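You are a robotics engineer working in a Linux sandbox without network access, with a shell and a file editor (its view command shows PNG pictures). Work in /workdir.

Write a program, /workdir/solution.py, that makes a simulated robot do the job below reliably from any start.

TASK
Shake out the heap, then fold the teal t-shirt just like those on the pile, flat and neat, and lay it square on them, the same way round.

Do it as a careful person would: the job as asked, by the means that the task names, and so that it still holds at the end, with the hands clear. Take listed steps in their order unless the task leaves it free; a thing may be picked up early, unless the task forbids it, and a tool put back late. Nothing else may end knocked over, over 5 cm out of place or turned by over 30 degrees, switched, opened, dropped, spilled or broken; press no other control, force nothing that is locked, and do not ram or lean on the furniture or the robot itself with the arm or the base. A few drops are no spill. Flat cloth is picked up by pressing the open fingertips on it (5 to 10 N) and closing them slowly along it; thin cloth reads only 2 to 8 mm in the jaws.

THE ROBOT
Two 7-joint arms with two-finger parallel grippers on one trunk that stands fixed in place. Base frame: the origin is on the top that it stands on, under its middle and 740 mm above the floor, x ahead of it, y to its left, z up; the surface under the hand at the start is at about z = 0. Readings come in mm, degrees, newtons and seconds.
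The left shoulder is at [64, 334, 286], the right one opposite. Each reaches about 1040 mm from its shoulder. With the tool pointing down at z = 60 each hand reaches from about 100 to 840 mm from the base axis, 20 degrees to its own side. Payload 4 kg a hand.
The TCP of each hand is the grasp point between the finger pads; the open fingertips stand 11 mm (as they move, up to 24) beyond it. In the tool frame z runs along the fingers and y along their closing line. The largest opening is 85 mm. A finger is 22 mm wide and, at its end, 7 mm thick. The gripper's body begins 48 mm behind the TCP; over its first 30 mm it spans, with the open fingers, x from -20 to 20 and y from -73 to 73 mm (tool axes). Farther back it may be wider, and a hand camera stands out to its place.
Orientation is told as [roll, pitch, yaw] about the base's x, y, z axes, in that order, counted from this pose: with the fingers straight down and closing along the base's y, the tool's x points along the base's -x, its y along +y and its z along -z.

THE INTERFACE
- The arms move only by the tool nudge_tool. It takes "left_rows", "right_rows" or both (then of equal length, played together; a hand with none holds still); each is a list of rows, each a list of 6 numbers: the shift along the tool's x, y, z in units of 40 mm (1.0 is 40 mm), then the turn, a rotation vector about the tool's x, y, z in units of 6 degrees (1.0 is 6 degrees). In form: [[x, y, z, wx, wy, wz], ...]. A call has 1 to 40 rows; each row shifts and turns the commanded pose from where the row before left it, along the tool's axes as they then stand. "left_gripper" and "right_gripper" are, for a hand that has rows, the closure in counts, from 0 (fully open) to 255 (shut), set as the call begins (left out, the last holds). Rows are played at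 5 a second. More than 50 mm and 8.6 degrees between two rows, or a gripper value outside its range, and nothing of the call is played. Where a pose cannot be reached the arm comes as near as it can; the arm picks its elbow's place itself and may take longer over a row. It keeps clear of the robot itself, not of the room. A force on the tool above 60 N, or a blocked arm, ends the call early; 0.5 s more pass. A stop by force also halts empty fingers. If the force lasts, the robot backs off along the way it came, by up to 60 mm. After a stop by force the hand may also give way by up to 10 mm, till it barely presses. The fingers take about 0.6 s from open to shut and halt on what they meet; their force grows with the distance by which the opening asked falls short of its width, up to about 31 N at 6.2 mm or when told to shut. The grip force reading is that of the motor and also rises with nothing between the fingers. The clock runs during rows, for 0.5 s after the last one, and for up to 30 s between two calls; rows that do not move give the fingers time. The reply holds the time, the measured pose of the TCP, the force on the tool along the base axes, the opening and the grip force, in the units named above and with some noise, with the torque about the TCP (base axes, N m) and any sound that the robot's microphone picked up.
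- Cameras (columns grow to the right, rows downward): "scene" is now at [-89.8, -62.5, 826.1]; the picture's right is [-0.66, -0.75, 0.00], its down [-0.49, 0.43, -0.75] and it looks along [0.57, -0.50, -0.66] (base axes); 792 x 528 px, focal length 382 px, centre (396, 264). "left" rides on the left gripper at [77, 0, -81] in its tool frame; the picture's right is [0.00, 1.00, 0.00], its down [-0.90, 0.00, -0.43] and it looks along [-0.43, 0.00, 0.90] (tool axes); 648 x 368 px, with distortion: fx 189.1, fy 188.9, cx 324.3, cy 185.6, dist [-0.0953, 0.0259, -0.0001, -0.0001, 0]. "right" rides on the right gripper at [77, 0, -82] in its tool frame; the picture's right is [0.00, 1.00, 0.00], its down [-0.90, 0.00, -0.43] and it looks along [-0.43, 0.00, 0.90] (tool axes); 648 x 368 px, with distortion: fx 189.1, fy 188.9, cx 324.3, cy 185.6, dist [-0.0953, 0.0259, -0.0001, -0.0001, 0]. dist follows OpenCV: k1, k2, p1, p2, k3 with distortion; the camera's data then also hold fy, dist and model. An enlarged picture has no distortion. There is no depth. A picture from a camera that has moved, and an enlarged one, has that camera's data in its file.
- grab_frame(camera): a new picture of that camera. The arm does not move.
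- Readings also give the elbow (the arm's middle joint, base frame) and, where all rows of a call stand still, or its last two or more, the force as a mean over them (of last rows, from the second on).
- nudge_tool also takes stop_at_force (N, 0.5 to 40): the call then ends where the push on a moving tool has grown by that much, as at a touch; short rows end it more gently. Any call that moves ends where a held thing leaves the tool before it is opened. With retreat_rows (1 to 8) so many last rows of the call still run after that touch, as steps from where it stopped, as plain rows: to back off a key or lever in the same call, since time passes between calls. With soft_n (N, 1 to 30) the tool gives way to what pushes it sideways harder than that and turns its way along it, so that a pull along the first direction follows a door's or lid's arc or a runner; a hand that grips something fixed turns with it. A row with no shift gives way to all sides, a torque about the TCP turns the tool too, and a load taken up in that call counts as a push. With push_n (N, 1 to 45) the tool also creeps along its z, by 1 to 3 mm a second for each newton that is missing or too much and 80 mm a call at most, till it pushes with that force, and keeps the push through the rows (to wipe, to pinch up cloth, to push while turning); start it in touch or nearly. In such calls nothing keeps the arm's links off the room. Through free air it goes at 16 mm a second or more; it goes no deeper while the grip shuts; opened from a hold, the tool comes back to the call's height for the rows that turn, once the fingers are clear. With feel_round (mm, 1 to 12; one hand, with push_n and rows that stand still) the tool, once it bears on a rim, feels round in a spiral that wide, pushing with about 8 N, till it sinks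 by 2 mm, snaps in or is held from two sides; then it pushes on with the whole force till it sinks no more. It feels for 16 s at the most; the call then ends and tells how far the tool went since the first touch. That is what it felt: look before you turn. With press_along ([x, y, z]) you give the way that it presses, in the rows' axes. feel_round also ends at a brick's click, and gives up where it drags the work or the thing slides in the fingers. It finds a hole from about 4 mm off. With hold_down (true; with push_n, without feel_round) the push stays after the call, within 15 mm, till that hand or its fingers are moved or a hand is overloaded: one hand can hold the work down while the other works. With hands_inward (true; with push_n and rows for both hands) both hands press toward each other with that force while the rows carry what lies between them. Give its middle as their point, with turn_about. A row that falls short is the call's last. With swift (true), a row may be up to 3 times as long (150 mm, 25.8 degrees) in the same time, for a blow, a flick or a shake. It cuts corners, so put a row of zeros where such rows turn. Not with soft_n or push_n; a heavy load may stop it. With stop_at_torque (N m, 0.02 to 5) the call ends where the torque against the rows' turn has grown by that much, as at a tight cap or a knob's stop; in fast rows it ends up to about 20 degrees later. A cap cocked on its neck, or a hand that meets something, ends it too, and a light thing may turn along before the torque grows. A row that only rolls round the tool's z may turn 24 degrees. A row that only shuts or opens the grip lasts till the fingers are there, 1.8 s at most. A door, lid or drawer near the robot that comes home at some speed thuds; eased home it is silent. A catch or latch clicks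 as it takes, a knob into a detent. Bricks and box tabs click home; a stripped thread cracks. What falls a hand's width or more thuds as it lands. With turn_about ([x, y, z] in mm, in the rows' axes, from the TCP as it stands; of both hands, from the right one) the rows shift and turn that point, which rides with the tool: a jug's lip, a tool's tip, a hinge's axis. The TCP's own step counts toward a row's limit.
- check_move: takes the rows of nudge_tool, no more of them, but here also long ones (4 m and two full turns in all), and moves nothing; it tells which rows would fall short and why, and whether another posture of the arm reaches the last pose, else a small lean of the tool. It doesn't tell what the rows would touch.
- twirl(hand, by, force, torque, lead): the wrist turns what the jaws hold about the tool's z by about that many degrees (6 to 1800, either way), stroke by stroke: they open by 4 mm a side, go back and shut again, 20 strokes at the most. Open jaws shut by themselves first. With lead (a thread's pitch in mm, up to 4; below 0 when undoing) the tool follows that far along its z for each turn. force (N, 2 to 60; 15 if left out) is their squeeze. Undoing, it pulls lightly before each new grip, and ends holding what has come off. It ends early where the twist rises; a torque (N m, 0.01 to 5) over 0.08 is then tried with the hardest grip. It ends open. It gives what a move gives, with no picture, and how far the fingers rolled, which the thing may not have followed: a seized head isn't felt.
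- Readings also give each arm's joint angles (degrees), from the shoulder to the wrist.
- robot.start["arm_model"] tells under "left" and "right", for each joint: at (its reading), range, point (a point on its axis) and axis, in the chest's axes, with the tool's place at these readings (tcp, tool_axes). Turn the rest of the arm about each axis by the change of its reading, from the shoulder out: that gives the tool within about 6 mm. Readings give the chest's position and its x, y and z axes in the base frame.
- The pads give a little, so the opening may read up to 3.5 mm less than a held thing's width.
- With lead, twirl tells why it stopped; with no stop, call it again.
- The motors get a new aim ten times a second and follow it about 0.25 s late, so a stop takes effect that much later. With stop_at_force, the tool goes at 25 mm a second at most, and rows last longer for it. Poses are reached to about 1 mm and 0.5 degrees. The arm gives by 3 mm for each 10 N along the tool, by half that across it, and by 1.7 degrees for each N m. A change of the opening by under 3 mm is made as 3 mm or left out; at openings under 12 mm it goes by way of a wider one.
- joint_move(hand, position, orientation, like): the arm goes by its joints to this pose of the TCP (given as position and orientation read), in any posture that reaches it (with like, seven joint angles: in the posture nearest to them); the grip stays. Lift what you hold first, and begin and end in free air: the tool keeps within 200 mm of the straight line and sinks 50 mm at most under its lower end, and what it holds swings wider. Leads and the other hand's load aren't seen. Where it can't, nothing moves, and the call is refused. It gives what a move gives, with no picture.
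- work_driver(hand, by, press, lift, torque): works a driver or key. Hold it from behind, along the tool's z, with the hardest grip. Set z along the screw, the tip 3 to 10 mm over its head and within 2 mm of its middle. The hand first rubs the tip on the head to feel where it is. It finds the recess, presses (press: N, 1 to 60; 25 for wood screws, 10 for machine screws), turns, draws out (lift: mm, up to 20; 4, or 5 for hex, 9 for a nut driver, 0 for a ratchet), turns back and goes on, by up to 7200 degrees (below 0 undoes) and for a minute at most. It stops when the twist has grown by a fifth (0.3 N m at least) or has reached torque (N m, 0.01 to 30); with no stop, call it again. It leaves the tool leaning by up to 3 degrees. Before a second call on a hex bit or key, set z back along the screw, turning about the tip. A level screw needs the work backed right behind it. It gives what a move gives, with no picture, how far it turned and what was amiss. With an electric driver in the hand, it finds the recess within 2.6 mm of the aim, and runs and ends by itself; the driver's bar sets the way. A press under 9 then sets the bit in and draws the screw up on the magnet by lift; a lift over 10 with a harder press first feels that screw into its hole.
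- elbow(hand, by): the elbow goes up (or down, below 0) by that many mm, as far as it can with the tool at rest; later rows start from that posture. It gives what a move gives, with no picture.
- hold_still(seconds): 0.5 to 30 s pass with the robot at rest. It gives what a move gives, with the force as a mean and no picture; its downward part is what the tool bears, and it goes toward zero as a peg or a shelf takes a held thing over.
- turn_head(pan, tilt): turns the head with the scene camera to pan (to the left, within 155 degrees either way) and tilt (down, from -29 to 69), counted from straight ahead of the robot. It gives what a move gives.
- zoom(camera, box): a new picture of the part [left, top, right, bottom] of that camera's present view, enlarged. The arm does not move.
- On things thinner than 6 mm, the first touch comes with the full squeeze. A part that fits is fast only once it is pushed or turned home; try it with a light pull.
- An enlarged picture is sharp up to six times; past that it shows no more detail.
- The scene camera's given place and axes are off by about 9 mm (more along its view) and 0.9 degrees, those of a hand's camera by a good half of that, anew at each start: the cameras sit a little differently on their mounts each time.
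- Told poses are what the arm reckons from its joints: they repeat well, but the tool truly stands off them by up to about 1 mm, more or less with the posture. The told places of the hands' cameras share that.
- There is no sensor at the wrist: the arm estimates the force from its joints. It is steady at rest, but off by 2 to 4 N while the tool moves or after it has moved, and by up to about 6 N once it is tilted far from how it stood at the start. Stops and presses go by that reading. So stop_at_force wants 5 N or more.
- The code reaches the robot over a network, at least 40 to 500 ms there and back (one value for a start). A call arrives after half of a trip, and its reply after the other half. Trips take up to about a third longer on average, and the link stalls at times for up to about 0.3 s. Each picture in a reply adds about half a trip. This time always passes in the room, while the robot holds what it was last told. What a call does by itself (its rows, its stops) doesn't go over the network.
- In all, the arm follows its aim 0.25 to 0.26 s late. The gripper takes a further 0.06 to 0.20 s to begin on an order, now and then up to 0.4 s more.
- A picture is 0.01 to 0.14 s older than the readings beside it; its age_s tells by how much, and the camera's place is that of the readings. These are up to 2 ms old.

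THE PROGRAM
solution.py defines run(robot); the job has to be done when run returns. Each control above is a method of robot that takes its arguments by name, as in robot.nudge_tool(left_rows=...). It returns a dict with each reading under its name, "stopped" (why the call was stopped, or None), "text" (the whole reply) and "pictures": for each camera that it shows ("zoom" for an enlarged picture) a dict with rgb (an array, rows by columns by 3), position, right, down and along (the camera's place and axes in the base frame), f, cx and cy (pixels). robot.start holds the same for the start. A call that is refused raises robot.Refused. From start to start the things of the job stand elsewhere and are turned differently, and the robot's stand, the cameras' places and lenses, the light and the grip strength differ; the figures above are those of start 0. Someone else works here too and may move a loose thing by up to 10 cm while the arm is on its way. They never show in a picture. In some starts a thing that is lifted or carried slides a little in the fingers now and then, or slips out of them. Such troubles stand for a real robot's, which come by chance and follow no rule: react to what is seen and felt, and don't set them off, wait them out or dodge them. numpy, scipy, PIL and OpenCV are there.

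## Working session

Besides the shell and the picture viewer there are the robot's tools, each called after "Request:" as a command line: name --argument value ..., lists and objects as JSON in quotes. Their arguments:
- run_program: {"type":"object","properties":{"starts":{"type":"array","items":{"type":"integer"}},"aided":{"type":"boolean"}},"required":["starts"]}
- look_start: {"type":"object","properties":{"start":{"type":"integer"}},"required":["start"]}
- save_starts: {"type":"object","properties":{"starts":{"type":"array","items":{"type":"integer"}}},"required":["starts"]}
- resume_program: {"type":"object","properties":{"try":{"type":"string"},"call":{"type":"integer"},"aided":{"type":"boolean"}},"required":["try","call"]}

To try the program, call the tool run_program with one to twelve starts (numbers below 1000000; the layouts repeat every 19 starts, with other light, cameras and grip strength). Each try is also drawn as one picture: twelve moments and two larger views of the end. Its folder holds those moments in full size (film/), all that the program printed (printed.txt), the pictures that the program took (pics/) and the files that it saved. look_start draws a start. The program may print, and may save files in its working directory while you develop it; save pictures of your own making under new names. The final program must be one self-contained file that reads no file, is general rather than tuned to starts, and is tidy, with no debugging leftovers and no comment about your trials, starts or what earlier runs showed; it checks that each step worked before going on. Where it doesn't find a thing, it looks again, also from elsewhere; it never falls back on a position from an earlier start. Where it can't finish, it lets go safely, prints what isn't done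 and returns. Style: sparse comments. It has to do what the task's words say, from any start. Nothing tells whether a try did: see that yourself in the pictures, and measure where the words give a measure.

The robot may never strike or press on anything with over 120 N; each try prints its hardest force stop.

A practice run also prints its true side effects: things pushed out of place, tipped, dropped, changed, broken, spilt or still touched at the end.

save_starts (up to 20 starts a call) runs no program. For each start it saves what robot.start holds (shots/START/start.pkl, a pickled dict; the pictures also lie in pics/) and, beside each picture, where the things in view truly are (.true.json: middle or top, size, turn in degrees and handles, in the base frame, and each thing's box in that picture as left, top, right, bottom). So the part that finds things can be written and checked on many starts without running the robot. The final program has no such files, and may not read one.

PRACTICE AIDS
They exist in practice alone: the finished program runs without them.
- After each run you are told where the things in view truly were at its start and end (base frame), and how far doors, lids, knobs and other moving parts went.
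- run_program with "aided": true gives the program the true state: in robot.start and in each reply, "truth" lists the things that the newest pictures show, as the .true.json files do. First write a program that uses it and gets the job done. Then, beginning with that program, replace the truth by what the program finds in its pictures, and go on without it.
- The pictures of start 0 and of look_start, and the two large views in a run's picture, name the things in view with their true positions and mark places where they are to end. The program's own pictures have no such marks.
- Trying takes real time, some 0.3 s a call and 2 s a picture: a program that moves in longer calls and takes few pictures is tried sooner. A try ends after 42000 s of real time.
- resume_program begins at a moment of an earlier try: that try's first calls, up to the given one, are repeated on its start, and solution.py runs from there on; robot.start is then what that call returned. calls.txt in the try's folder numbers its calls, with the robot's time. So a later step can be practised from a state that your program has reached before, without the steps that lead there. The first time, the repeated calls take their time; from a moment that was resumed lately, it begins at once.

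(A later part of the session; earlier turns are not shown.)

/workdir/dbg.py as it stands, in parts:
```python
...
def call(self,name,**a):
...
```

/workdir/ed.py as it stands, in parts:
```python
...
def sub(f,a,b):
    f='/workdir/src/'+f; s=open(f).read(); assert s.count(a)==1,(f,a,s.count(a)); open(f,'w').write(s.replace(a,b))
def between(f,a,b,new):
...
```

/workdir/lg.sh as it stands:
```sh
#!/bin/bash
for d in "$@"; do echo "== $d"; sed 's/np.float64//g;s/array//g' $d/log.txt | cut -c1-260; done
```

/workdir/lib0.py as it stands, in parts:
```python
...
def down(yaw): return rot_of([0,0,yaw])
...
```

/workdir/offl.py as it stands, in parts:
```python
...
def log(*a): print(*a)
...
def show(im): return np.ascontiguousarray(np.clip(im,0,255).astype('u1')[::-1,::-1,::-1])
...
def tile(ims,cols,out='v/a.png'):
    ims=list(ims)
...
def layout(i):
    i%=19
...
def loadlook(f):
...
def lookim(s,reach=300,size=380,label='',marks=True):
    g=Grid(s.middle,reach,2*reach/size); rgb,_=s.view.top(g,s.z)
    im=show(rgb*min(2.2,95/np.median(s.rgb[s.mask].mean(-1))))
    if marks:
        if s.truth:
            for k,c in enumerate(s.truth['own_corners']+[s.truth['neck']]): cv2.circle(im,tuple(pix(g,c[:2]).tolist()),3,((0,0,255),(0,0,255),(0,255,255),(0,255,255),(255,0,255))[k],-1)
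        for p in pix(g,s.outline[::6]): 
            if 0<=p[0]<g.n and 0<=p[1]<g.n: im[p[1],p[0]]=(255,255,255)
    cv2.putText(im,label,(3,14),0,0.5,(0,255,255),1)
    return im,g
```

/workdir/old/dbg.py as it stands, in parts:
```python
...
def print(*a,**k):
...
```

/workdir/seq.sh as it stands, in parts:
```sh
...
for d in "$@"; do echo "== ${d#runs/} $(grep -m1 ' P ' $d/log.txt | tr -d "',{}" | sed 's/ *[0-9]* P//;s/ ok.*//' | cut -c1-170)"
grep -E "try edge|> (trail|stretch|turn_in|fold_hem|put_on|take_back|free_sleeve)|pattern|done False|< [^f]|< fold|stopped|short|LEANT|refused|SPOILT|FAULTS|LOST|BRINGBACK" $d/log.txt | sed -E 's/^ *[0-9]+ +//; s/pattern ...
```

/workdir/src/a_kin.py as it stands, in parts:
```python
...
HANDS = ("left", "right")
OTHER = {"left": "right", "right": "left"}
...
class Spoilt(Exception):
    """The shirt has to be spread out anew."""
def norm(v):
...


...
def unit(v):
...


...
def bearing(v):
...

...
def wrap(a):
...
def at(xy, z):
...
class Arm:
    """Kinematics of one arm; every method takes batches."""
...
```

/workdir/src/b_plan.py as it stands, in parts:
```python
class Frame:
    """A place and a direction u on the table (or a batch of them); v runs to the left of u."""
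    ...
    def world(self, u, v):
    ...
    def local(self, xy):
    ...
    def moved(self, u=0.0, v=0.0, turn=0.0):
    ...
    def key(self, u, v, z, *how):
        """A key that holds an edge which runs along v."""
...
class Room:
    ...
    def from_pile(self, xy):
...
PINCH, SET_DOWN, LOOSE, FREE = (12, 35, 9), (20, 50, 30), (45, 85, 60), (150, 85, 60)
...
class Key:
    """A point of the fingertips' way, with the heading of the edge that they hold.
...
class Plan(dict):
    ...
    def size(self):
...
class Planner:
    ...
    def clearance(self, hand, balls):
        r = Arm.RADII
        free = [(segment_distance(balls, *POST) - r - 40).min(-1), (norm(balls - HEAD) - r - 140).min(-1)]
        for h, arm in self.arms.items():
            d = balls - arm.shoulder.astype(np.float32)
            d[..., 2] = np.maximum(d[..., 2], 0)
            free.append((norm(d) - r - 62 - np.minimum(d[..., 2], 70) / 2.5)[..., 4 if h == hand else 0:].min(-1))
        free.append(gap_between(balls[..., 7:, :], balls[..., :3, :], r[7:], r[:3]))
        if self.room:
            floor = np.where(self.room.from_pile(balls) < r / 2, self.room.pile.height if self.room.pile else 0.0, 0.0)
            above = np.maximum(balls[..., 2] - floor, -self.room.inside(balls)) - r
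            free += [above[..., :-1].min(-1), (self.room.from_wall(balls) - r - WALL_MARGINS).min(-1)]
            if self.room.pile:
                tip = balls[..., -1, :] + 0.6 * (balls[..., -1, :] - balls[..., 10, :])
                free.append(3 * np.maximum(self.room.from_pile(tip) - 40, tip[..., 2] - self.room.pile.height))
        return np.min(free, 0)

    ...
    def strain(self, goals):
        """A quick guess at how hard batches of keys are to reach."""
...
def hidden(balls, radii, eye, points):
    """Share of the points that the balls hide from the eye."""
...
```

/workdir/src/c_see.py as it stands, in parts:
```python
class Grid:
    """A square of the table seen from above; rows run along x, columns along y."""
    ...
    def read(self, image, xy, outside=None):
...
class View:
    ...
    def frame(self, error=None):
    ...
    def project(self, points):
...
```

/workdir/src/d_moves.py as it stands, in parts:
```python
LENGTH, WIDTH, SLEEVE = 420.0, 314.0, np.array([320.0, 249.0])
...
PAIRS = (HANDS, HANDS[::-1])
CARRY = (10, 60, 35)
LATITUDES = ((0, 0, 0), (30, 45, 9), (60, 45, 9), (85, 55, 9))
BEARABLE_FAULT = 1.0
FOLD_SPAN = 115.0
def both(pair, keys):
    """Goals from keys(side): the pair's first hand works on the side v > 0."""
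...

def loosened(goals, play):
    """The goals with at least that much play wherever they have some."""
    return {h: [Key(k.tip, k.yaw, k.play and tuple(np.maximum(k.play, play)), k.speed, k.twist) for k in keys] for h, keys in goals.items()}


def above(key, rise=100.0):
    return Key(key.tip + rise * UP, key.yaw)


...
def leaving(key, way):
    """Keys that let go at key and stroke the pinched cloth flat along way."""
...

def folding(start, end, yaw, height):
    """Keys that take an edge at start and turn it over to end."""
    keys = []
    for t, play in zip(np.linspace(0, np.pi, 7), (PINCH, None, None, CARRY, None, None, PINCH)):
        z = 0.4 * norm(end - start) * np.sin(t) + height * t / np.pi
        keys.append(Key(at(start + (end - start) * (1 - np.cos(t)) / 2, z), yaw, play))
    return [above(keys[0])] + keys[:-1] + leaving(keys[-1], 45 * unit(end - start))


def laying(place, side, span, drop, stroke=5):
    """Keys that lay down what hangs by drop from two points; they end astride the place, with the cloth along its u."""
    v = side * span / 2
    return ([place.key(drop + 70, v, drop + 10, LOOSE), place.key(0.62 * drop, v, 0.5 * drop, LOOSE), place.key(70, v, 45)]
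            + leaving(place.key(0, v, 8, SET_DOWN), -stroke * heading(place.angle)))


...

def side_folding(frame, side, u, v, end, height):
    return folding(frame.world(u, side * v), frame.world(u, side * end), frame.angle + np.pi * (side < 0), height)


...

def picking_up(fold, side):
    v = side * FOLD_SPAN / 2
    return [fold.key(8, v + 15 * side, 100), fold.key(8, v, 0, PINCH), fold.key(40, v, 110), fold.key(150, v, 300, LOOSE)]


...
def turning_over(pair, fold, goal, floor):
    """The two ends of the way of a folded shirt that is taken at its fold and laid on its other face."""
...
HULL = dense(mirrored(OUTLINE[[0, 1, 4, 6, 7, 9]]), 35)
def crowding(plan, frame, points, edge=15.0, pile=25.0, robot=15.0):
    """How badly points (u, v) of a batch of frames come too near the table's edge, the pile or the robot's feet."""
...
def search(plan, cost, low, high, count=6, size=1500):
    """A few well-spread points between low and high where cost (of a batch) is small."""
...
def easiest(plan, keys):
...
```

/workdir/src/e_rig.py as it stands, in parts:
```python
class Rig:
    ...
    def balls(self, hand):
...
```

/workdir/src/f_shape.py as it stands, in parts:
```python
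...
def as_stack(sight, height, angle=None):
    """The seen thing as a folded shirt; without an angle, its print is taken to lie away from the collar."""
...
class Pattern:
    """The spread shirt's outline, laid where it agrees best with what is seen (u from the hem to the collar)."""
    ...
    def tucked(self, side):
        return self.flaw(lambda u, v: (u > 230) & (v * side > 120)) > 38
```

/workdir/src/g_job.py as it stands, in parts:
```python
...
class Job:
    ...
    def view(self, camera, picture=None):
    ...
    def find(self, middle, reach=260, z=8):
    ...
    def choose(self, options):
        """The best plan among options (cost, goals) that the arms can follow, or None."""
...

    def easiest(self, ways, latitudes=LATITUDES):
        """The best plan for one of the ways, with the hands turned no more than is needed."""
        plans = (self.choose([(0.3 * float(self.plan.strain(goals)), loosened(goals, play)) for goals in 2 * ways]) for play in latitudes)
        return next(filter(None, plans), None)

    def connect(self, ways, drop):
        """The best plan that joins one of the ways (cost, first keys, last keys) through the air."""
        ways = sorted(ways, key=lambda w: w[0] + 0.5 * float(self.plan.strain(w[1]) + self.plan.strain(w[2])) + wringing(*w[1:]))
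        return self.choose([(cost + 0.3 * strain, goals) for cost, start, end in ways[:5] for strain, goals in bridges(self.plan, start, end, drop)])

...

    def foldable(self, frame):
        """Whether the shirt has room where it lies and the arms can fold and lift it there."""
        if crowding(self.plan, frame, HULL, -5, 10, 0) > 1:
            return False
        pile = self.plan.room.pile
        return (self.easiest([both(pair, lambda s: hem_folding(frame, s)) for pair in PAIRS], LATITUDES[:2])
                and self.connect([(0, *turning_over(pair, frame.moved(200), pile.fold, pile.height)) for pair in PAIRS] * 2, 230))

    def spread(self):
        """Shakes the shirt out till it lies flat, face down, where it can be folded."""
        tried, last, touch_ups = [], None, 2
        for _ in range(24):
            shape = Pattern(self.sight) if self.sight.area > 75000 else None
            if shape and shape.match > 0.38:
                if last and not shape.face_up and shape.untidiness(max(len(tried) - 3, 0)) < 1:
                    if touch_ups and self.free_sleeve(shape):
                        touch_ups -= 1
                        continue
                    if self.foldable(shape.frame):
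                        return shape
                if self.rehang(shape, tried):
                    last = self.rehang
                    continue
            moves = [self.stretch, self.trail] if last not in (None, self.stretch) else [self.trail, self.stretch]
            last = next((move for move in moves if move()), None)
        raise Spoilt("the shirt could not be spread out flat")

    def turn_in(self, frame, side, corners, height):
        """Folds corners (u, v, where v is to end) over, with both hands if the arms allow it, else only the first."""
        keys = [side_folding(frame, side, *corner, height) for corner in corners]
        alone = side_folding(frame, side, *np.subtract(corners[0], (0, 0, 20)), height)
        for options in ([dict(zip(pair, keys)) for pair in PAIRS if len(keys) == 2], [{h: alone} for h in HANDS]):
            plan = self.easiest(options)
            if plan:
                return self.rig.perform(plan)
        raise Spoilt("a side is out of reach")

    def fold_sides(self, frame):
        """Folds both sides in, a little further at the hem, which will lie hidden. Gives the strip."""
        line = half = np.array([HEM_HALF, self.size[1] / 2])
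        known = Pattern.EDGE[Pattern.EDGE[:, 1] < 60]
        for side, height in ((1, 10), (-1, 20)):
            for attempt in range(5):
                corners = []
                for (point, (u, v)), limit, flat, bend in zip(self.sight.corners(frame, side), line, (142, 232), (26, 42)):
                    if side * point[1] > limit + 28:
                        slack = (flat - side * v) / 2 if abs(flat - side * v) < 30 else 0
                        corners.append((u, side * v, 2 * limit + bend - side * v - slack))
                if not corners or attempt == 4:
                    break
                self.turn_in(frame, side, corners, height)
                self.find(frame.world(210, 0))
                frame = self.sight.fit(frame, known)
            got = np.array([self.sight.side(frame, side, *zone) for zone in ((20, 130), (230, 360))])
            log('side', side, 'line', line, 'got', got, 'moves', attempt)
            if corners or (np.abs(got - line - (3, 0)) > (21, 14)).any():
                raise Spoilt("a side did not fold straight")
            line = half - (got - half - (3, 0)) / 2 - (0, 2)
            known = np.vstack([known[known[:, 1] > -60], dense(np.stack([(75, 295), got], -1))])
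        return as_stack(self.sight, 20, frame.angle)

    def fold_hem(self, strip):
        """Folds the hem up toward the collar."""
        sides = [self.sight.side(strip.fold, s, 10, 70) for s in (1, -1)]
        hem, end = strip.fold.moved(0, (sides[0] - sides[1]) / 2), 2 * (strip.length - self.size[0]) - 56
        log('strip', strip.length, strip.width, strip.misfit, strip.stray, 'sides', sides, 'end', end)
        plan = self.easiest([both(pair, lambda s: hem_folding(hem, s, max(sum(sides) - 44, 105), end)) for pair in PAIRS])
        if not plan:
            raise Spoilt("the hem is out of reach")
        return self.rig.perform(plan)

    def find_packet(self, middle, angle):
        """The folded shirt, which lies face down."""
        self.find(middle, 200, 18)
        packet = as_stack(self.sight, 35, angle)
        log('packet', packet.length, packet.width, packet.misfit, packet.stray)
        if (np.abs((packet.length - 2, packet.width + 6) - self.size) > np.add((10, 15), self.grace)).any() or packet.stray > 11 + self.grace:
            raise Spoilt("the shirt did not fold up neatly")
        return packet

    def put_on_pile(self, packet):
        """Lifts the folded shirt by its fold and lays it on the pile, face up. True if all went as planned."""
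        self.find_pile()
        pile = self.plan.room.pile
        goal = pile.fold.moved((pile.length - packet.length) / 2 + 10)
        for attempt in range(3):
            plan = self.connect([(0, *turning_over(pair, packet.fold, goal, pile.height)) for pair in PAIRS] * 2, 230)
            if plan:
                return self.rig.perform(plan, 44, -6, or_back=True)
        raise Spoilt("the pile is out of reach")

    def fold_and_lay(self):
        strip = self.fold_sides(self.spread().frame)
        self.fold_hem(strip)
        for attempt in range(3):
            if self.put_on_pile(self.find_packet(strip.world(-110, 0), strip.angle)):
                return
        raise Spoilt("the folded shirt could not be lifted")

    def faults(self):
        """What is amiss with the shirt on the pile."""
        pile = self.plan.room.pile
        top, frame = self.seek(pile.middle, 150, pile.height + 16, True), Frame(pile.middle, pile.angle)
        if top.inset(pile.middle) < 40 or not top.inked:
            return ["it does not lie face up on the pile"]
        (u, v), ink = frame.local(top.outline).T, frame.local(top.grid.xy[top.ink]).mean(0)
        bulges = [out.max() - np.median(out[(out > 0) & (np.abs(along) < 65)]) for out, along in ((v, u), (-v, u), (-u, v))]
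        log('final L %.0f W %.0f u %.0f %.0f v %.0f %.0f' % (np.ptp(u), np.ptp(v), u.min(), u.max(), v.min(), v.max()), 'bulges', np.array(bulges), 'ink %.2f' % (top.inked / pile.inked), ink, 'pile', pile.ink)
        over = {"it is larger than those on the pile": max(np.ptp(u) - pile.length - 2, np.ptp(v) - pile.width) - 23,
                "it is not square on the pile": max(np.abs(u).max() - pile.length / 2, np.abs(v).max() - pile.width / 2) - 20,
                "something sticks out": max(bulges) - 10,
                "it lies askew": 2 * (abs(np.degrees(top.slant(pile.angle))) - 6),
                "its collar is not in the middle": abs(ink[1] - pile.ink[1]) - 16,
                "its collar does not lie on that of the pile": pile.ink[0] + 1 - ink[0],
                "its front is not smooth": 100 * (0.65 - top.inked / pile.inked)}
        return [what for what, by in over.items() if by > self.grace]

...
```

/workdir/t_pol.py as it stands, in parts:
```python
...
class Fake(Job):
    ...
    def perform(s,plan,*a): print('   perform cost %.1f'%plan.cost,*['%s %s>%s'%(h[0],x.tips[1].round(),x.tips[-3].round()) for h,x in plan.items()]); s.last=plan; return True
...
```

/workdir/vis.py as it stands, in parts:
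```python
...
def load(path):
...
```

```bash
cd /workdir && mkdir -p old/r041 && cp src/*.py old/r041/ && cat > t_near.py <<'E'
from offl import *
P=layout(1)
for h,q in (('left',[63.0,56.2,-19.3,51.6,-12.3,72.5,-45.5]),('left',[65.8,57.1,14.0,87.0,-79.5,77.8,-22.4]),('left',[49.2,60.8,-17.1,79.5,-53.7,64.2,-35.7]),('left',[50.0,45.2,-17.1,91.6,-57.4,51.7,-37.9]),('left',[65.6,60.8,-7.0,44.8,-28.8,79.4,-48.9]),('right',[75,40,6,98,-65,30,-94]),('right',[59,24,11,92,-44,44,-108])):
    b=P.arms[h].balls(np.radians(q)); d=b-P.arms[OTHER[h]].shoulder; e=d.copy(); e[:,2]=np.maximum(e[:,2],0); f=norm(e)-Arm.RADII-62-np.minimum(e[:,2],70)/2.5
    k=np.argsort(f)[:3]; print(h,[(int(i),round(float(f[i])),'r%.0f z%.0f'%(norm(d[i,:2]),b[i,2])) for i in k])
import re
for d,calls in (('runs/041_start229',(445,635,652,725,774)),):
    for c in calls:
        f=max(x for x in glob.glob(d+'/plan*.pkl') if int(x[-7:-4])<c); S=pickle.load(open(f,'rb'))
        b=P.arms['left'].balls(S['left']['way']); e=b-P.arms['right'].shoulder; e[...,2]=np.maximum(e[...,2],0); fr=(norm(e)-Arm.RADII-62-np.minimum(e[...,2],70)/2.5)
        print(c,f[-11:],'min free',fr.min().round(),np.unravel_index(fr.argmin(),fr.shape),'of',len(fr))
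# how near did successful plans come?
out=[]
for d in glob.glob('runs/04[01]_*'):
    Pl=layout(int(d.split('start')[1])); log_=open(d+'/log.txt').read()
    for f in glob.glob(d+'/plan*.pkl'):
        c=int(f[-7:-4]); m=re.search(r'perform at call %d .*?done (True|False)'%c,log_,re.S)
        for h,s in pickle.load(open(f,'rb')).items():
            b=Pl.arms[h].balls(s['way']); e=b-Pl.arms[OTHER[h]].shoulder; e[...,2]=np.maximum(e[...,2],0); fr=(norm(e)-Arm.RADII-62-np.minimum(e[...,2],70)/2.5)
            i=np.unravel_index(fr.argmin(),fr.shape)
            if fr.min()<22: out.append((round(float(fr.min())),d[-3:],c,h[0],'step',int(i[0]),'ball',int(i[1]),'z%.0f'%b[i][2],m and m[1],'short' in m[0],'refused' in m[0]))
for o in sorted(out): print(*o)
E
OMP_NUM_THREADS=1 python3 t_near.py
```

```text
left [(13, 11, 'r97 z233'), (15, 11, 'r93 z187'), (10, 25, 'r129 z258')]
left [(15, 21, 'r103 z133'), (13, 42, 'r128 z160'), (14, 67, 'r153 z140')]
left [(15, 17, 'r99 z131'), (13, 34, 'r120 z157'), (10, 63, 'r167 z169')]
left [(15, 20, 'r102 z200'), (13, 37, 'r123 z233'), (10, 62, 'r166 z246')]
left [(15, 14, 'r96 z175'), (13, 30, 'r116 z217'), (10, 35, 'r139 z241')]
right [(13, 14, 'r100 z179'), (15, 21, 'r103 z144'), (10, 39, 'r143 z209')]
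right [(13, 180, 'r281 z336'), (10, 209, 'r330 z371'), (15, 214, 'r304 z307')]
445 plan436.pkl min free 3.0 (np.int64(30), np.int64(15)) of 39
635 plan627.pkl min free 0.0 (np.int64(8), np.int64(15)) of 40
652 plan644.pkl min free 0.0 (np.int64(8), np.int64(15)) of 39
725 plan719.pkl min free 0.0 (np.int64(8), np.int64(15)) of 40
774 plan765.pkl min free 6.0 (np.int64(34), np.int64(14)) of 41
0 218 102 l step 39 ball 6 z344 True False False
0 218 270 l step 39 ball 6 z342 False False False
0 229 627 l step 8 ball 15 z305 False True False
0 229 644 l step 8 ball 15 z334 False True False
0 229 719 l step 8 ball 15 z339 False True False
0 237 484 r step 17 ball 13 z153 True False False
1 227 64 l step 7 ball 15 z259 False False False
2 218 738 l step 38 ball 5 z355 True False False
2 232 269 r step 2 ball 13 z81 False False True
3 229 436 l step 30 ball 15 z158 False True False
6 213 29 l step 5 ball 8 z312 True False False
6 229 661 l step 30 ball 15 z61 True False False
6 229 765 l step 34 ball 14 z106 False True False
6 237 719 r step 2 ball 13 z81 True False False
7 221 313 r step 0 ball 13 z181 True False False
7 232 123 r step 0 ball 6 z355 True False False
8 218 51 l step 37 ball 6 z347 True False False
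8 218 390 l step 37 ball 6 z339 True False False
9 221 28 l step 5 ball 8 z339 True False False
10 232 29 l step 3 ball 14 z119 True False False
10 232 478 r step 0 ball 6 z359 True False False
10 237 249 r step 17 ball 13 z154 True False False
12 229 452 l step 33 ball 13 z106 False False False
13 210 44 l step 31 ball 13 z104 True False False
13 217 160 r step 31 ball 14 z238 True False False
14 220 140 l step 1 ball 6 z339 True False False
14 221 335 r step 8 ball 15 z353 True False False
14 229 569 l step 29 ball 13 z107 True False False
14 229 610 l step 30 ball 15 z61 True False False
14 237 685 r step 15 ball 13 z91 True False False
15 237 431 r step 30 ball 14 z327 True False False
16 229 354 l step 30 ball 11 z153 True False False
17 237 117 r step 11 ball 15 z90 True False False
18 217 74 l step 34 ball 13 z96 True False False
18 218 70 l step 30 ball 14 z98 True False False
18 218 531 l step 29 ball 11 z136 True False False
18 227 27 l step 0 ball 12 z229 True False False
19 218 170 l step 0 ball 14 z186 True False False
19 221 155 r step 2 ball 15 z46 True False False
19 229 292 l step 2 ball 14 z89 True False False
19 232 252 r step 14 ball 15 z68 True False False
19 236 163 r step 16 ball 6 z352 True False False
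19 237 359 r step 34 ball 6 z348 False True False
19 237 666 r step 8 ball 13 z98 False False False
20 210 326 l step 0 ball 13 z190 True False False
20 217 333 r step 34 ball 12 z248 True False False
20 229 41 l step 30 ball 13 z106 True False False
20 229 813 l step 29 ball 13 z106 True False False
21 237 165 r step 34 ball 6 z340 True False False
22 232 320 r step 29 ball 12 z120 True False False
```

```bash
cd /workdir && for d in runs/040_start{209,210,218,221}; do echo "== $d"; grep -E " (strip|packet|SPOILT|FAULTS) " $d/log.txt | sed -E 's/^ *[0-9]+ +//; s/np.float64//g' | python3 -c "
import sys,re
for l in sys.stdin: print('  ',re.sub(r'(\d+\.\d)\d+',r'\1',l.strip())[:110])"; done; grep -A7 "> fold_hem" runs/041_start242/log.txt | head -9 | cut -c1-200; diff old/r040/g_job.py src/g_job.py | grep -A12 -B3 "alone"; OMP_NUM_THREADS=1 python3 - <<'E'
from offl import *
ims=[]
for d,ns in (('209',(10,11,25,26,35,36,45,46)),('210',(9,10,26,27)),('213',(10,11)),('215',(8,9)),('218',(16,17,25,26,35,36)),('220',(11,12))):
    for n in ns:
        s=loadlook('runs/040_start%s/look%02d.pkl'%(d,n)); t=s.truth; o=np.array(t['own_corners']); a=bearing(np.array(t['neck'])[:2]-o[:2,:2].mean(0)); F=Frame(s.middle,a)
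        g=Grid((0,0),240,240/100.001); xy=F.world(g.xy[...,0],g.xy[...,1]); uv=s.view.project(at(xy,s.z)).astype('f4')
        im=show(cv2.remap(s.view.rgb,uv[...,0],uv[...,1],cv2.INTER_LINEAR)*min(2.2,95/np.median(s.rgb[s.mask].mean(-1))))[:200,:200].copy()
        cv2.putText(im,'%s/%d'%(d,n),(3,14),0,0.45,(0,255,255),1); ims.append(im)
tile(ims,8)
E
```

```text
== runs/040_start209
   strip 432.6 169.7 6.1 8.4 sides [(62.7), (71.6)] end 381.4
   packet 216.9 165.6 4.8 9.8
   FAULTS ['it is larger than those on the pile', 'it is not square on the pile', 'something sticks out']
   strip 425.2 169.6 7.0 9.7 sides [(65.1), (71.0)] end 366.8
   packet 206.9 167.2 4.8 11.6
   SPOILT the shirt did not fold up neatly
   strip 422.3 169.0 8.1 10.4 sides [(62.7), (66.5)] end 360.9
   packet 209.0 171.0 4.6 11.2
   SPOILT the shirt did not fold up neatly
   strip 425.0 172.1 6.5 9.6 sides [(68.8), (67.5)] end 366.4
   packet 206.4 179.1 3.4 4.5
   FAULTS ['it is larger than those on the pile', 'it is not square on the pile']
== runs/040_start210
   strip 425.3 177.6 8.7 11.1 sides [(68.1), (67.2)] end 364.0
   packet 216.8 186.7 6.2 8.5
   FAULTS ['it is larger than those on the pile', 'it is not square on the pile', 'something sticks out']
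   SPOILT a side did not fold straight
   strip 426.2 166.6 5.9 8.3 sides [(65.3), (65.7)] end 365.7
   packet 222.1 172.5 3.9 4.2
   FAULTS []
== runs/040_start218
   strip 423.9 179.2 6.7 8.9 sides [(78.1), (62.4)] end 364.0
   SPOILT the hem is out of reach
   strip 423.4 170.5 7.0 8.6 sides [(75.2), (60.4)] end 363.0
   SPOILT the hem is out of reach
   strip 429.6 169.8 5.5 7.0 sides [(72.1), (69.8)] end 375.5
   SPOILT the hem is out of reach
   SPOILT a side did not fold straight
== runs/040_start221
   strip 431.2 166.7 4.6 8.5 sides [(70.8), (75.6)] end 376.9
   SPOILT the hem is out of reach
   strip 426.5 164.7 4.8 9.1 sides [(66.9), (75.9)] end 367.5
   packet 218.5 174.3 4.0 2.2
   FAULTS ['it is larger than those on the pile', 'it is not square on the pile', 'something sticks out']
   strip 428.6 165.9 6.5 10.4 sides [(69.5), (69.4)] end 371.7
   packet 208.1 174.0 2.5 3.1
   FAULTS []
 3935 > fold_hem
 3935 strip 429.27356529509524 166.8399287778237 4.3863423389804055 6.738350025905234 sides [np.float64(73.54232422864368), np.float64(75.9394545945553)] end 369.6355820393948
 3935  perform at call 205 t 596 cost 0.8 r [-386. -289.    0.]>[-586.    8.   22.] a[182.  -6.  -3.] l [-299. -230.    0.]>[-499.   67.   22.] a[ 3. -8.  5.]
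 4009   jaws 0 [34.5, 34.7] > [3.2, 3.7] Fz [3.2, 5.1] [2.7, 4.5]
 4147   jaws 26 [3.2, 3.7] > [26.5, 25.5] Fz [-0.9, 0.1] [-0.6, -0.7]
 4203  done True call 215 t 625
 4297 look 14 call 219 right mid [-507.9   21.3] area 37356 ink 0 blind 0.00 eye [-517.  -40.  524.] top 55.0 open 0.28
 4297 packet 247.81751077174061 159.0567427670246 19.160714275238572 43.59692923760983
--
```

View /workdir/v/a.png

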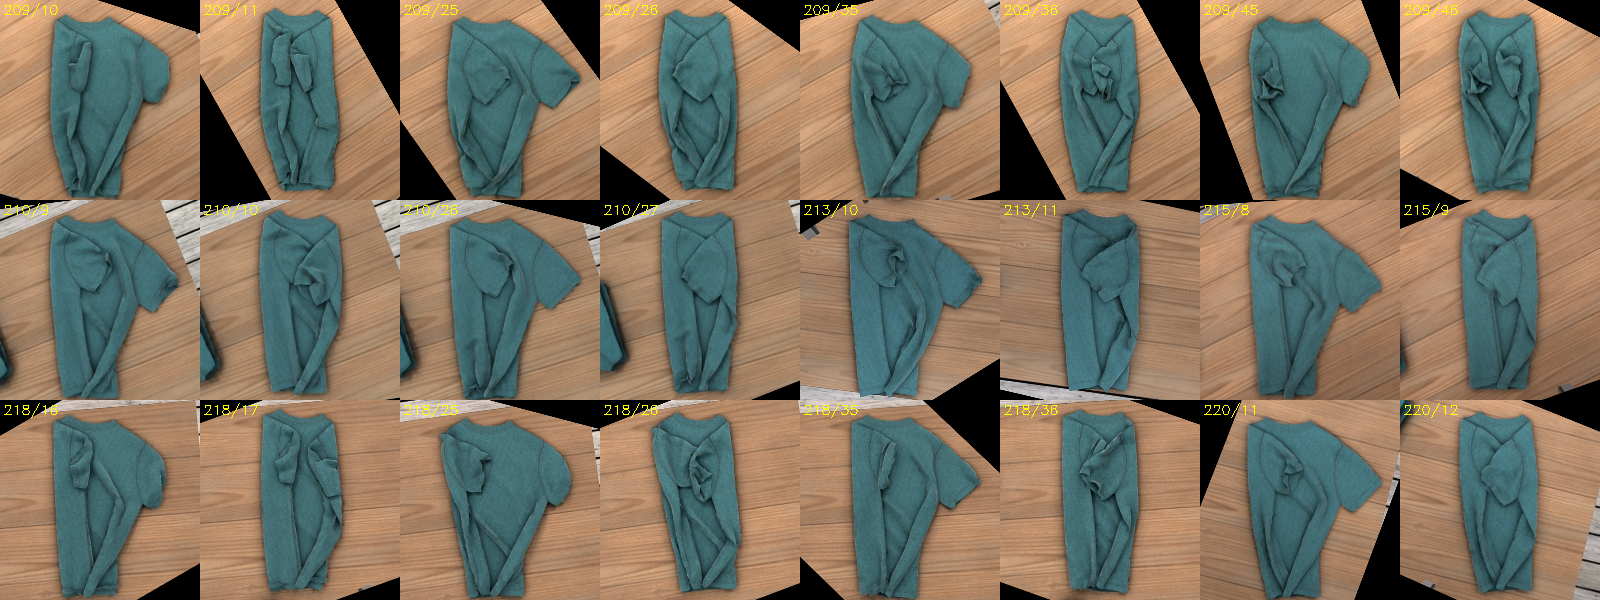

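```bash
cd /workdir && cat > an2.py <<'E'
from offl import *
ims=[]
for R in pickle.load(open('an.pkl','rb')):
    f=loadlook('%s/look%02d.pkl'%(R['d'],R['final'])); pile=f.room.pile; F=Frame(pile.middle,pile.angle)
    U,V=np.meshgrid(np.linspace(135,30,126),np.linspace(105,-105,252),indexing='ij'); uv=f.view.project(at(F.world(U,V),f.z)).astype('f4')
    im=np.clip(cv2.remap(f.view.rgb,uv[...,0],uv[...,1],cv2.INTER_LINEAR)*min(2.6,115/np.median(f.rgb[f.mask].mean(-1))),0,255).astype('u1')[...,::-1].copy()
    u,v=F.local(f.outline).T
    for a,b in zip(u[::2],v[::2]):
        if 30<a<135 and abs(b)<104: im[int((135-a)*1.19),int((105-b)*1.195)]=(255,255,255)
    cv2.circle(im,(int((105-R['neck'][1])*1.195),int((135-R['neck'][0])*1.19)),3,(0,0,255),-1)
    cv2.putText(im,'%s/%d z%.0f'%(R['d'][-3:],R['final'],f.truth['neck'][2]),(3,120),0,0.45,(0,255,255),1); ims.append(im)
tile(ims,6)
E
OMP_NUM_THREADS=1 python3 an2.py
```

```text
(no output)
```

View /workdir/v/a.png

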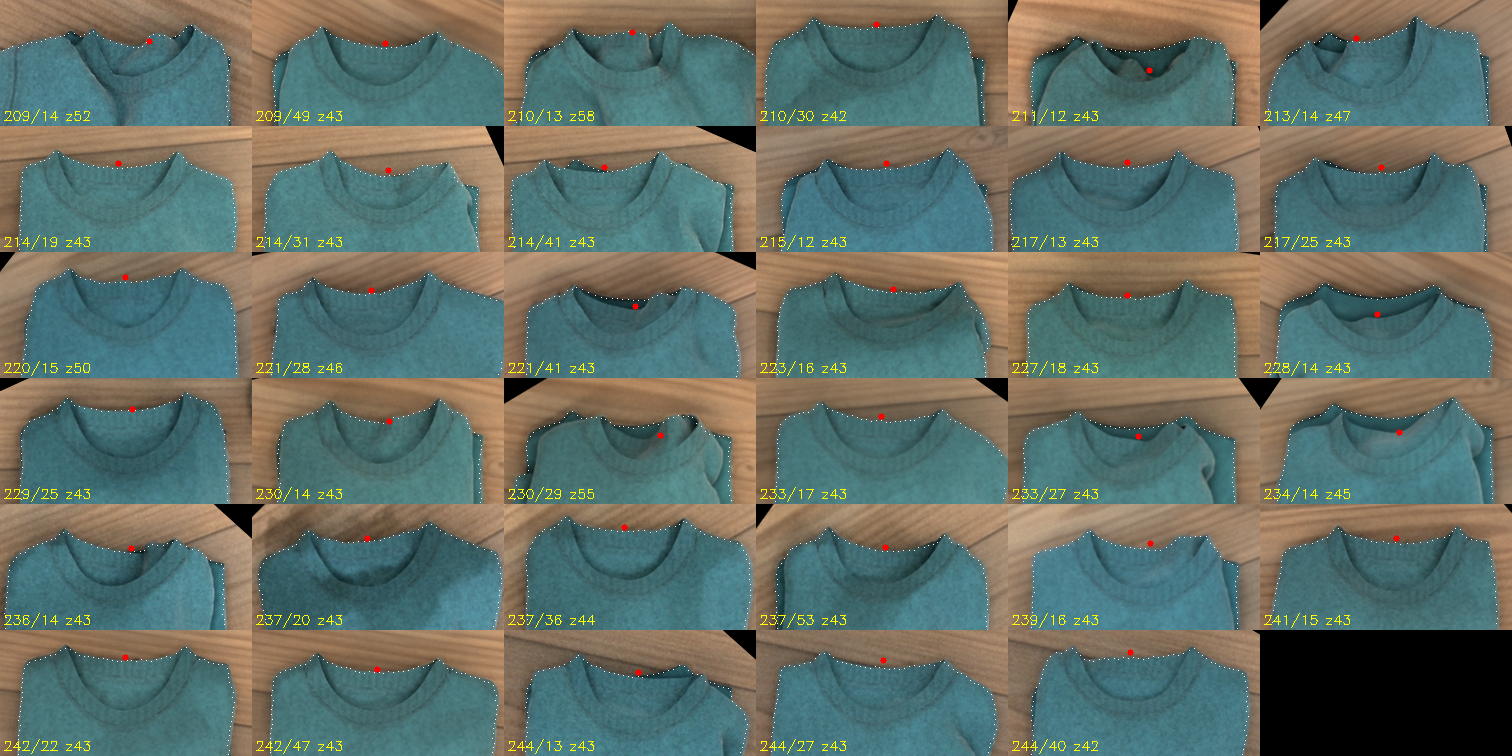

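```bash
cd /workdir && cat ed.py && python3 - <<'E'
from ed import *
sub('src/b_plan.py',"norm(d) - r - 62 - np.minimum(d[..., 2], 70) / 2.5","norm(d) - r - 70 - np.minimum(d[..., 2], 70) / 3.5")
sub('src/b_plan.py',"self.room.from_pile(tip) - 40","self.room.from_pile(tip) - 28")
f='src/d_moves.py'
sub(f,"LATITUDES = ((0, 0, 0), (30, 45, 9), (60, 45, 9), (85, 55, 9))\n","# Plays for a pinch, the best first, each with the mm of cloth that such a pinch falls short by.\nPINCHES = {(12, 25, 9): 0, (30, 45, 9): 14, (60, 45, 9): 0}\n")
between(f,"def loosened(","def above(","")
between(f,"def folding(","def laying(",'''def folding(start, end, yaw, height, pinch):
    """Keys that take an edge at start and turn it over to end."""
    keys = []
    for t, play in zip(np.linspace(0, np.pi, 7), (pinch, None, None, np.maximum(pinch, CARRY), None, None, np.maximum(pinch, PINCH))):
        z = 0.4 * norm(end - start) * np.sin(t) + (height + 1) * t / np.pi - 1
        keys.append(Key(at(start + (end - start) * (1 - np.cos(t)) / 2, z), yaw, play))
    return [above(keys[0])] + keys[:-1] + leaving(keys[-1], 45 * unit(end - start))


''')
between(f,"def side_folding(","def picking_up(",'''def side_folding(frame, side, u, v, end, height, pinch=PINCH):
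    return folding(frame.world(u, side * v), frame.world(u, side * end), frame.angle + np.pi * (side < 0), height, pinch)


def hem_folding(hem, side, span=105, end=355, pinch=PINCH):
    v = side * span / 2
    return [hem.key(12, v + 15 * side, 100)] + folding(hem.world(12, v), hem.world(end, v), hem.angle + np.pi / 2, 22, pinch)[1:]


''')
E
sed -n 1,25p src/d_moves.py
```

```text
import re
def sub(f,a,b):
    f='/workdir/src/'+f; s=open(f).read(); assert s.count(a)==1,(f,a,s.count(a)); open(f,'w').write(s.replace(a,b))
def between(f,a,b,new):
    f='/workdir/src/'+f; s=open(f).read(); assert s.count(a)==1,(f,a,s.count(a)); i=s.index(a); j=s.index(b,i+1) if b else len(s); open(f,'w').write(s[:i]+new+s[j:])


LENGTH, WIDTH, SLEEVE = 420.0, 314.0, np.array([320.0, 249.0])
OUTLINE = np.array([(0, 0), (0, 156), (253, 160), (245, 201), SLEEVE, (378, 150), (402, 100), (424, 50), (415, 20), (414, 0)], float)
PAIRS = (HANDS, HANDS[::-1])
CARRY = (10, 60, 35)
LATITUDES = ((0, 0, 0), (30, 45, 9), (60, 45, 9), (85, 55, 9))
BEARABLE_FAULT = 1.0
FOLD_SPAN = 115.0


def both(pair, keys):
    """Goals from keys(side): the pair's first hand works on the side v > 0."""
    return {hand: keys(side) for hand, side in zip(pair, (1, -1))}


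def loosened(goals, play):
    """The goals with at least that much play wherever they have some."""
    return {h: [Key(k.tip, k.yaw, k.play and tuple(np.maximum(k.play, play)), k.speed, k.twist) for k in keys] for h, keys in goals.items()}


def above(key, rise=100.0):
    return Key(key.tip + rise * UP, key.yaw)

Traceback (most recent call last):
  File "<stdin>", line 2, in <module>
  File "/workdir/ed.py", line 3, in sub
    f='/workdir/src/'+f; s=open(f).read(); assert s.count(a)==1,(f,a,s.count(a)); open(f,'w').write(s.replace(a,b))
                           ~~~~^^^
FileNotFoundError: [Errno 2] No such file or directory: '/workdir/src/src/b_plan.py'
```

```bash
cd /workdir && python3 - <<'E'
import glob,re,numpy as np
rows=[]
for d in sorted(glob.glob('runs/04[01]_*')):
    t=open(d+'/log.txt').read()
    for m in re.finditer(r'strip ([\d.]+) .*? end ([\d.]+)\n[^\n]*perform at call[^\n]*?a\[(.*?)\][^\n]*?a\[(.*?)\]\n[^\n]*jaws 0 [^\n]*?> \[(.*?)\](?:[^\n]*\n){1,7}?[^\n]*packet ([\d.]+) ([\d.]+)',t):
        L,end=float(m[1]),float(m[2]); a=np.array([m[3].split(),m[4].split()],float); op=np.array(m[5].split(','),float); pk=float(m[6])
        rows.append((np.abs(a[:,1]).mean(),np.abs((a[:,0]+90)%180-90).mean(),op.mean(),pk-(L-(end+56)/2),L,pk,d[-3:]))
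for r in sorted(rows): print('lean %2.0f yaw %2.0f open %.1f  err %4.1f  L %.0f pk %.0f %s'%r)
E
```

```text
lean  4 yaw  1 open 3.2  err  0.7  L 430 pk 216 230
lean  4 yaw  3 open 5.5  err  0.3  L 433 pk 214 217
lean  4 yaw  3 open 3.6  err -3.2  L 429 pk 213 230
lean  5 yaw  1 open 2.4  err  8.5  L 424 pk 226 229
lean  6 yaw  1 open 3.4  err  3.0  L 433 pk 217 209
lean  6 yaw  3 open 2.7  err -1.8  L 422 pk 215 244
lean  7 yaw  0 open 4.2  err  4.5  L 428 pk 219 214
lean  7 yaw  2 open 3.5  err 31.4  L 429 pk 248 242
lean  8 yaw  2 open 6.0  err -4.8  L 422 pk 209 209
lean  8 yaw  2 open 6.4  err -6.2  L 428 pk 209 234
lean  9 yaw  0 open 3.0  err -3.8  L 430 pk 213 244
lean  9 yaw  1 open 3.8  err -3.8  L 433 pk 213 233
lean  9 yaw  2 open 3.8  err  5.1  L 414 pk 223 237
lean  9 yaw  3 open 3.3  err -1.4  L 432 pk 214 223
lean 10 yaw  0 open 4.9  err -7.5  L 425 pk 206 209
lean 10 yaw  4 open 3.4  err  4.0  L 432 pk 221 244
lean 10 yaw  6 open 3.8  err -0.4  L 430 pk 216 242
lean 12 yaw  4 open 3.8  err  2.4  L 421 pk 219 233
lean 13 yaw  4 open 3.3  err  5.9  L 425 pk 222 242
lean 14 yaw  2 open 5.0  err -1.7  L 418 pk 214 241
lean 15 yaw  1 open 3.5  err -2.1  L 421 pk 214 228
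lean 16 yaw  1 open 3.1  err -2.5  L 434 pk 212 227
lean 16 yaw  1 open 3.6  err  5.5  L 425 pk 220 236
lean 16 yaw  2 open 3.8  err  1.6  L 426 pk 216 213
lean 18 yaw  0 open 2.4  err -6.9  L 425 pk 207 209
lean 18 yaw  1 open 2.1  err 11.3  L 425 pk 229 237
lean 18 yaw  2 open 5.8  err  3.6  L 429 pk 218 214
lean 18 yaw  0 open 3.0  err  2.7  L 431 pk 219 239
lean 18 yaw  4 open 4.0  err  6.8  L 426 pk 222 210
lean 19 yaw  4 open 3.0  err  7.2  L 422 pk 221 217
lean 20 yaw  0 open 3.6  err  5.0  L 425 pk 219 215
lean 20 yaw  2 open 3.1  err -5.7  L 428 pk 209 211
lean 21 yaw  2 open 2.6  err  1.4  L 425 pk 217 210
lean 24 yaw  2 open 2.2  err  4.5  L 425 pk 222 229
lean 28 yaw 12 open 3.8  err -3.1  L 426 pk 212 220
lean 34 yaw  6 open 5.4  err -6.7  L 429 pk 208 221
lean 35 yaw  6 open 3.0  err  3.1  L 428 pk 221 237
lean 35 yaw  9 open 5.8  err  3.7  L 427 pk 219 221
```

```bash
cd /workdir && python3 - <<'E'
from ed import *
sub('b_plan.py',"norm(d) - r - 62 - np.minimum(d[..., 2], 70) / 2.5","norm(d) - r - 70 - np.minimum(d[..., 2], 70) / 3.5")
sub('b_plan.py',"self.room.from_pile(tip) - 40","self.room.from_pile(tip) - 28")
f='d_moves.py'
sub(f,"LATITUDES = ((0, 0, 0), (30, 45, 9), (60, 45, 9), (85, 55, 9))\n","# Plays for a pinch, the best first, each with the mm by which a corner held that way falls short.\nPINCHES = {(12, 25, 9): 0, PINCH: 14, (30, 45, 9): 14, (60, 45, 9): 0}\n")
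between(f,"def loosened(","def above(","")
between(f,"def folding(","def laying(",'''def folding(start, end, yaw, height, pinch):
    """Keys that take an edge at start and turn it over to end."""
    keys = []
    for t, play in zip(np.linspace(0, np.pi, 7), (pinch, None, None, np.maximum(pinch, CARRY), None, None, np.maximum(pinch, PINCH))):
        z = 0.4 * norm(end - start) * np.sin(t) + (height + 1) * t / np.pi - 1
        keys.append(Key(at(start + (end - start) * (1 - np.cos(t)) / 2, z), yaw, play))
    return [above(keys[0])] + keys[:-1] + leaving(keys[-1], 45 * unit(end - start))


''')
between(f,"def side_folding(","def picking_up(",'''def side_folding(frame, side, u, v, end, height, pinch=PINCH):
    return folding(frame.world(u, side * v), frame.world(u, side * end), frame.angle + np.pi * (side < 0), height, pinch)


def hem_folding(hem, side, span=105, end=355, pinch=PINCH):
    v = side * span / 2
    return [hem.key(12, v + 15 * side, 100)] + folding(hem.world(12, v), hem.world(end, v), hem.angle + np.pi / 2, 22, pinch)[1:]


''')
f='g_job.py'
between(f,"    def easiest(self","    def connect(",'''    def first_plan(self, choices):
        """The best plan from the first of the choices (each a list of goals) that has one, or None."""
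        plans = (self.choose([(0.3 * float(self.plan.strain(goals)), goals) for goals in 2 * choice]) for choice in choices)
        return next(filter(None, plans), None)

''')
between(f,"    def foldable(","    def spread(",'''    def foldable(self, frame):
        """Whether the shirt has room where it lies and the arms can fold and lift it there."""
        pile = self.plan.room.pile
        corners = [(s, *grip * (1, s)) for s in (1, -1) for _, grip in self.sight.corners(frame, s)]
        return (crowding(self.plan, frame, HULL, -5, 10, 0) <= 1
                and all(self.first_plan([[{h: side_folding(frame, s, u, v, 200 - v, 10)} for h in HANDS]]) for s, u, v in corners)
                and self.first_plan([[both(pair, lambda s: hem_folding(frame, s, pinch=(30, 45, 9))) for pair in PAIRS]])
                and self.connect([(0, *turning_over(pair, frame.moved(200), pile.fold, pile.height)) for pair in PAIRS] * 2, 230))

''')
between(f,"    def turn_in(","    def fold_sides(",'''    def turn_in(self, frame, side, corners, height):
        """Folds corners (u, v, where v is to end) over, with both hands if the arms allow it, else only the first."""
        def first(pinch, further):
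            return side_folding(frame, side, *np.subtract(corners[0], (0, 0, further)), height, pinch)

        together = [[{a: first(*how), b: side_folding(frame, side, *corner, height)} for a, b in PAIRS] for how in PINCHES.items() for corner in corners[1:]]
        plan = self.first_plan(together + [[{h: first(pinch, 14 + short)} for h in HANDS] for pinch, short in PINCHES.items()])
        if not plan:
            raise Spoilt("a side is out of reach")
        self.rig.perform(plan)

''')
between(f,"    def fold_hem(","    def find_packet(",'''    def fold_hem(self, angle):
        """Folds the hem up toward the collar."""
        for _ in range(4):
            strip = as_stack(self.sight, 20, angle)
            if strip.length < 0.9 * LENGTH:
                return
            sides = [self.sight.side(strip.fold, s, 10, 70) for s in (1, -1)]
            hem, end = strip.fold.moved(0, (sides[0] - sides[1]) / 2), 2 * (strip.length - self.size[0]) - 56
            log('strip', strip.length, strip.width, strip.misfit, strip.stray, 'sides', sides, 'end', end)
            plan = self.first_plan([both(pair, lambda s: hem_folding(hem, s, max(sum(sides) - 44, 105), end, pinch)) for pair in PAIRS] for pinch in PINCHES)
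            if plan:
                done = self.rig.perform(plan)
                self.find(strip.world(-110, 0) if done else strip.middle, 200 if done else 260, 18)
        raise Spoilt("the hem could not be folded up")

''')
between(f,"    def find_packet(","    def put_on_pile(",'''    def packet(self, angle):
        """The folded shirt as last seen; it lies face down."""
        packet = as_stack(self.sight, 35, angle)
        log('packet', packet.length, packet.width, packet.misfit, packet.stray)
        if (np.abs((packet.length - 2, packet.width + 6) - self.size) > np.add((10, 15), self.grace)).any() or packet.stray > 11 + self.grace:
            raise Spoilt("the shirt did not fold up neatly")
        return packet

''')
between(f,"    def fold_and_lay(","    def faults(",'''    def fold_and_lay(self):
        angle = self.fold_sides(self.spread().frame).angle
        self.fold_hem(angle)
        for _ in range(3):
            if self.put_on_pile(self.packet(angle)):
                return
            self.find(self.sight.middle, 200, 18)
        raise Spoilt("the folded shirt could not be lifted")

''')
sub(f,"        return as_stack(self.sight, 20, frame.angle)\n","        return frame\n")
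sub(f,"which will lie hidden. Gives the strip.","which will lie hidden. Gives the shirt's frame.")
sub('f_shape.py',"(v * side > 120)) > 38","(v * side > 120)) > 45")
E
cat > t_side2.py <<'E'
from t_pol import *
import re,sys
from multiprocessing import Pool
def cases():
    out=[]
    for d in sorted(glob.glob('runs/041_*')):
        for l in open(d+'/log.txt'):
            m=re.match(r' *\d+ look (\d+)',l)
            if m: n=int(m[1])
            if '> fold_sides' in l: out.append((d,n))
    return out
def one(c):
    d,n=c; i=int(d.split('start')[1])%19
    s=loadlook('%s/look%02d.pkl'%(d,n)); j=Fake(i,s); j.plan.room=s.room; f=Pattern(s).frame; t=time.time()
    row='L%-2d %s/%-2d %s %4.0f foldable %d %.0fs'%(i,d[-3:],n,f.world(210,0).round(),np.degrees(f.angle),bool(j.foldable(f)),time.time()-t)
    j.perform=lambda p:setattr(j,'last',p)
    for side in (1,-1):
        cs=[(u,side*v,2*lim+b-side*v) for (_,(u,v)),lim,b in zip(s.corners(f,side),(73,91),(26,42))]; t=time.time()
        try: j.turn_in(f,side,cs,10); p=j.last
        except Spoilt: p={}
        row+=' | '+' '.join('%3.0f/%3.0f'%(np.degrees(wrap(2*(x.angles[1,0]-x.keys[1].yaw))/2),np.degrees(x.angles[1,1])) for x in p.values()).ljust(15)+' %2.0fs'%(time.time()-t)
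    return row
if __name__=='__main__':
    with Pool(2) as p:
        for r in p.map(one,cases(),1): print(r)
E
OMP_NUM_THREADS=1 python3 t_side2.py
```

```text
L0  228/9  [ 565. -351.]   16 foldable 1 1s |   9/  3  -1/ 16  3s | -60/ 45  -4/ 24  2s
L1  229/9  [ 402. -358.]  209 foldable 1 3s | -49/ 45   1/  0  2s |  -5/  7  -0/-20  0s
L1  229/20 [ 389. -310.]   11 foldable 1 1s |   3/-20   1/ -3  1s |  27/-43   1/ -6  2s
L1  229/39 [ 397. -304.]   12 foldable 1 1s |  -6/-24  -3/ -1  0s |  30/-35  -3/  6  2s
L1  229/58 [ 401. -294.]   11 foldable 0 1s |                  9s |  30/ 36  -1/ 11  2s
L2  230/9  [319. -47.]  348 foldable 1 1s |   1/ -0  -0/ -2  0s |  -0/ -1   0/  0  0s
L2  230/24 [318. -32.]  347 foldable 1 1s |   1/ -1   0/ -1  0s |  -2/  3  -0/  2  0s
L4  232/7  [355. 350.]    1 foldable 1 1s | -30/-45  -4/  6  2s |  -2/ -4   4/  2  0s
L4  232/9  [365. 362.]  180 foldable 1 5s |   2/ -8   1/ -4  0s |  -1/  0          3s
L4  232/17 [344. 358.]   -1 foldable 1 1s | -30/-42   2/ -9  2s |  -3/-18  -0/  5  0s
L4  232/30 [360. 362.]  181 foldable 1 4s |   3/ -9  -2/ -4  0s |   1/  1          3s
L5  233/11 [-364. -124.]  192 foldable 1 4s |  -1/ -9   8/-18  1s |  -0/-10   0/ -2  0s
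L5  233/22 [-412. -117.]  166 foldable 1 4s |   1/  6  -1/ 12  1s |   0/ -4  -0/ -1  0s
L5  233/56 [-400. -105.]  164 foldable 1 4s |   1/  5  12/-35  1s |  -2/ -6  -1/  2  0s
L6  234/7  [ 476. -326.]  185 foldable 1 3s |  -0/ -4          2s |  -3/-22  -0/  6  0s
L6  234/9  [ 454. -275.]   18 foldable 1 1s |  -0/-16   4/  5  0s |  30/ 33   2/  0  1s
L8  236/9  [269. 123.]  104 foldable 1 4s |   0/ -4   4/-29  0s |  -1/ -1   0/  2  0s
L9  237/8  [350. 365.]  358 foldable 1 1s | -30/-45  -9/  5  2s |  -6/-20   0/  5  0s
L9  237/15 [334. 369.]  177 foldable 1 4s |   1/ -4  -3/ -9  0s |  49/ 45   1/  0  2s
L9  237/31 [346. 371.]  177 foldable 1 4s |   3/ -3  -2/ -8  0s |   0/ -0          3s
L9  237/47 [350. 343.]    2 foldable 1 1s | -30/-35   1/  1  2s |   4/  1   1/  6  1s
L11 239/11 [ 416. -322.]    9 foldable 1 1s |   1/-14   2/  5  1s |  27/ 45  -1/  4  2s
L13 241/10 [ 488. -390.]    6 foldable 1 1s |  19/-16   0/  4  3s |  56/-45  -1/  9  3s
L14 242/9  [-455.  -84.]  128 foldable 1 3s | -12/ 25  -7/ 35  1s |  -0/ -1  -1/ -4  0s
L14 242/11 [-455.  -87.]  126 foldable 1 3s | -12/-35  -1/-26  2s |  -0/  3  -1/  3  0s
L14 242/17 [-439. -151.]  154 foldable 1 3s | -12/ 35  -5/ 10  3s |   0/ -1  -0/ -0  0s
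L14 242/42 [-424. -156.]  149 foldable 1 3s | -12/ 35   5/-11  2s |   1/ -2   1/  0  0s
L16 244/8  [-421. -149.]  151 foldable 1 3s | -12/ 35  -0/  6  2s |  -2/ -0  -0/ -2  0s
L16 244/22 [-453. -109.]  130 foldable 1 3s | -12/-35  -9/-28  2s |   1/  5  -0/  0  0s
L16 244/35 [-452. -123.]  134 foldable 1 3s | -12/ 35  -1/-21  2s |   1/  3   4/  0  0s
```

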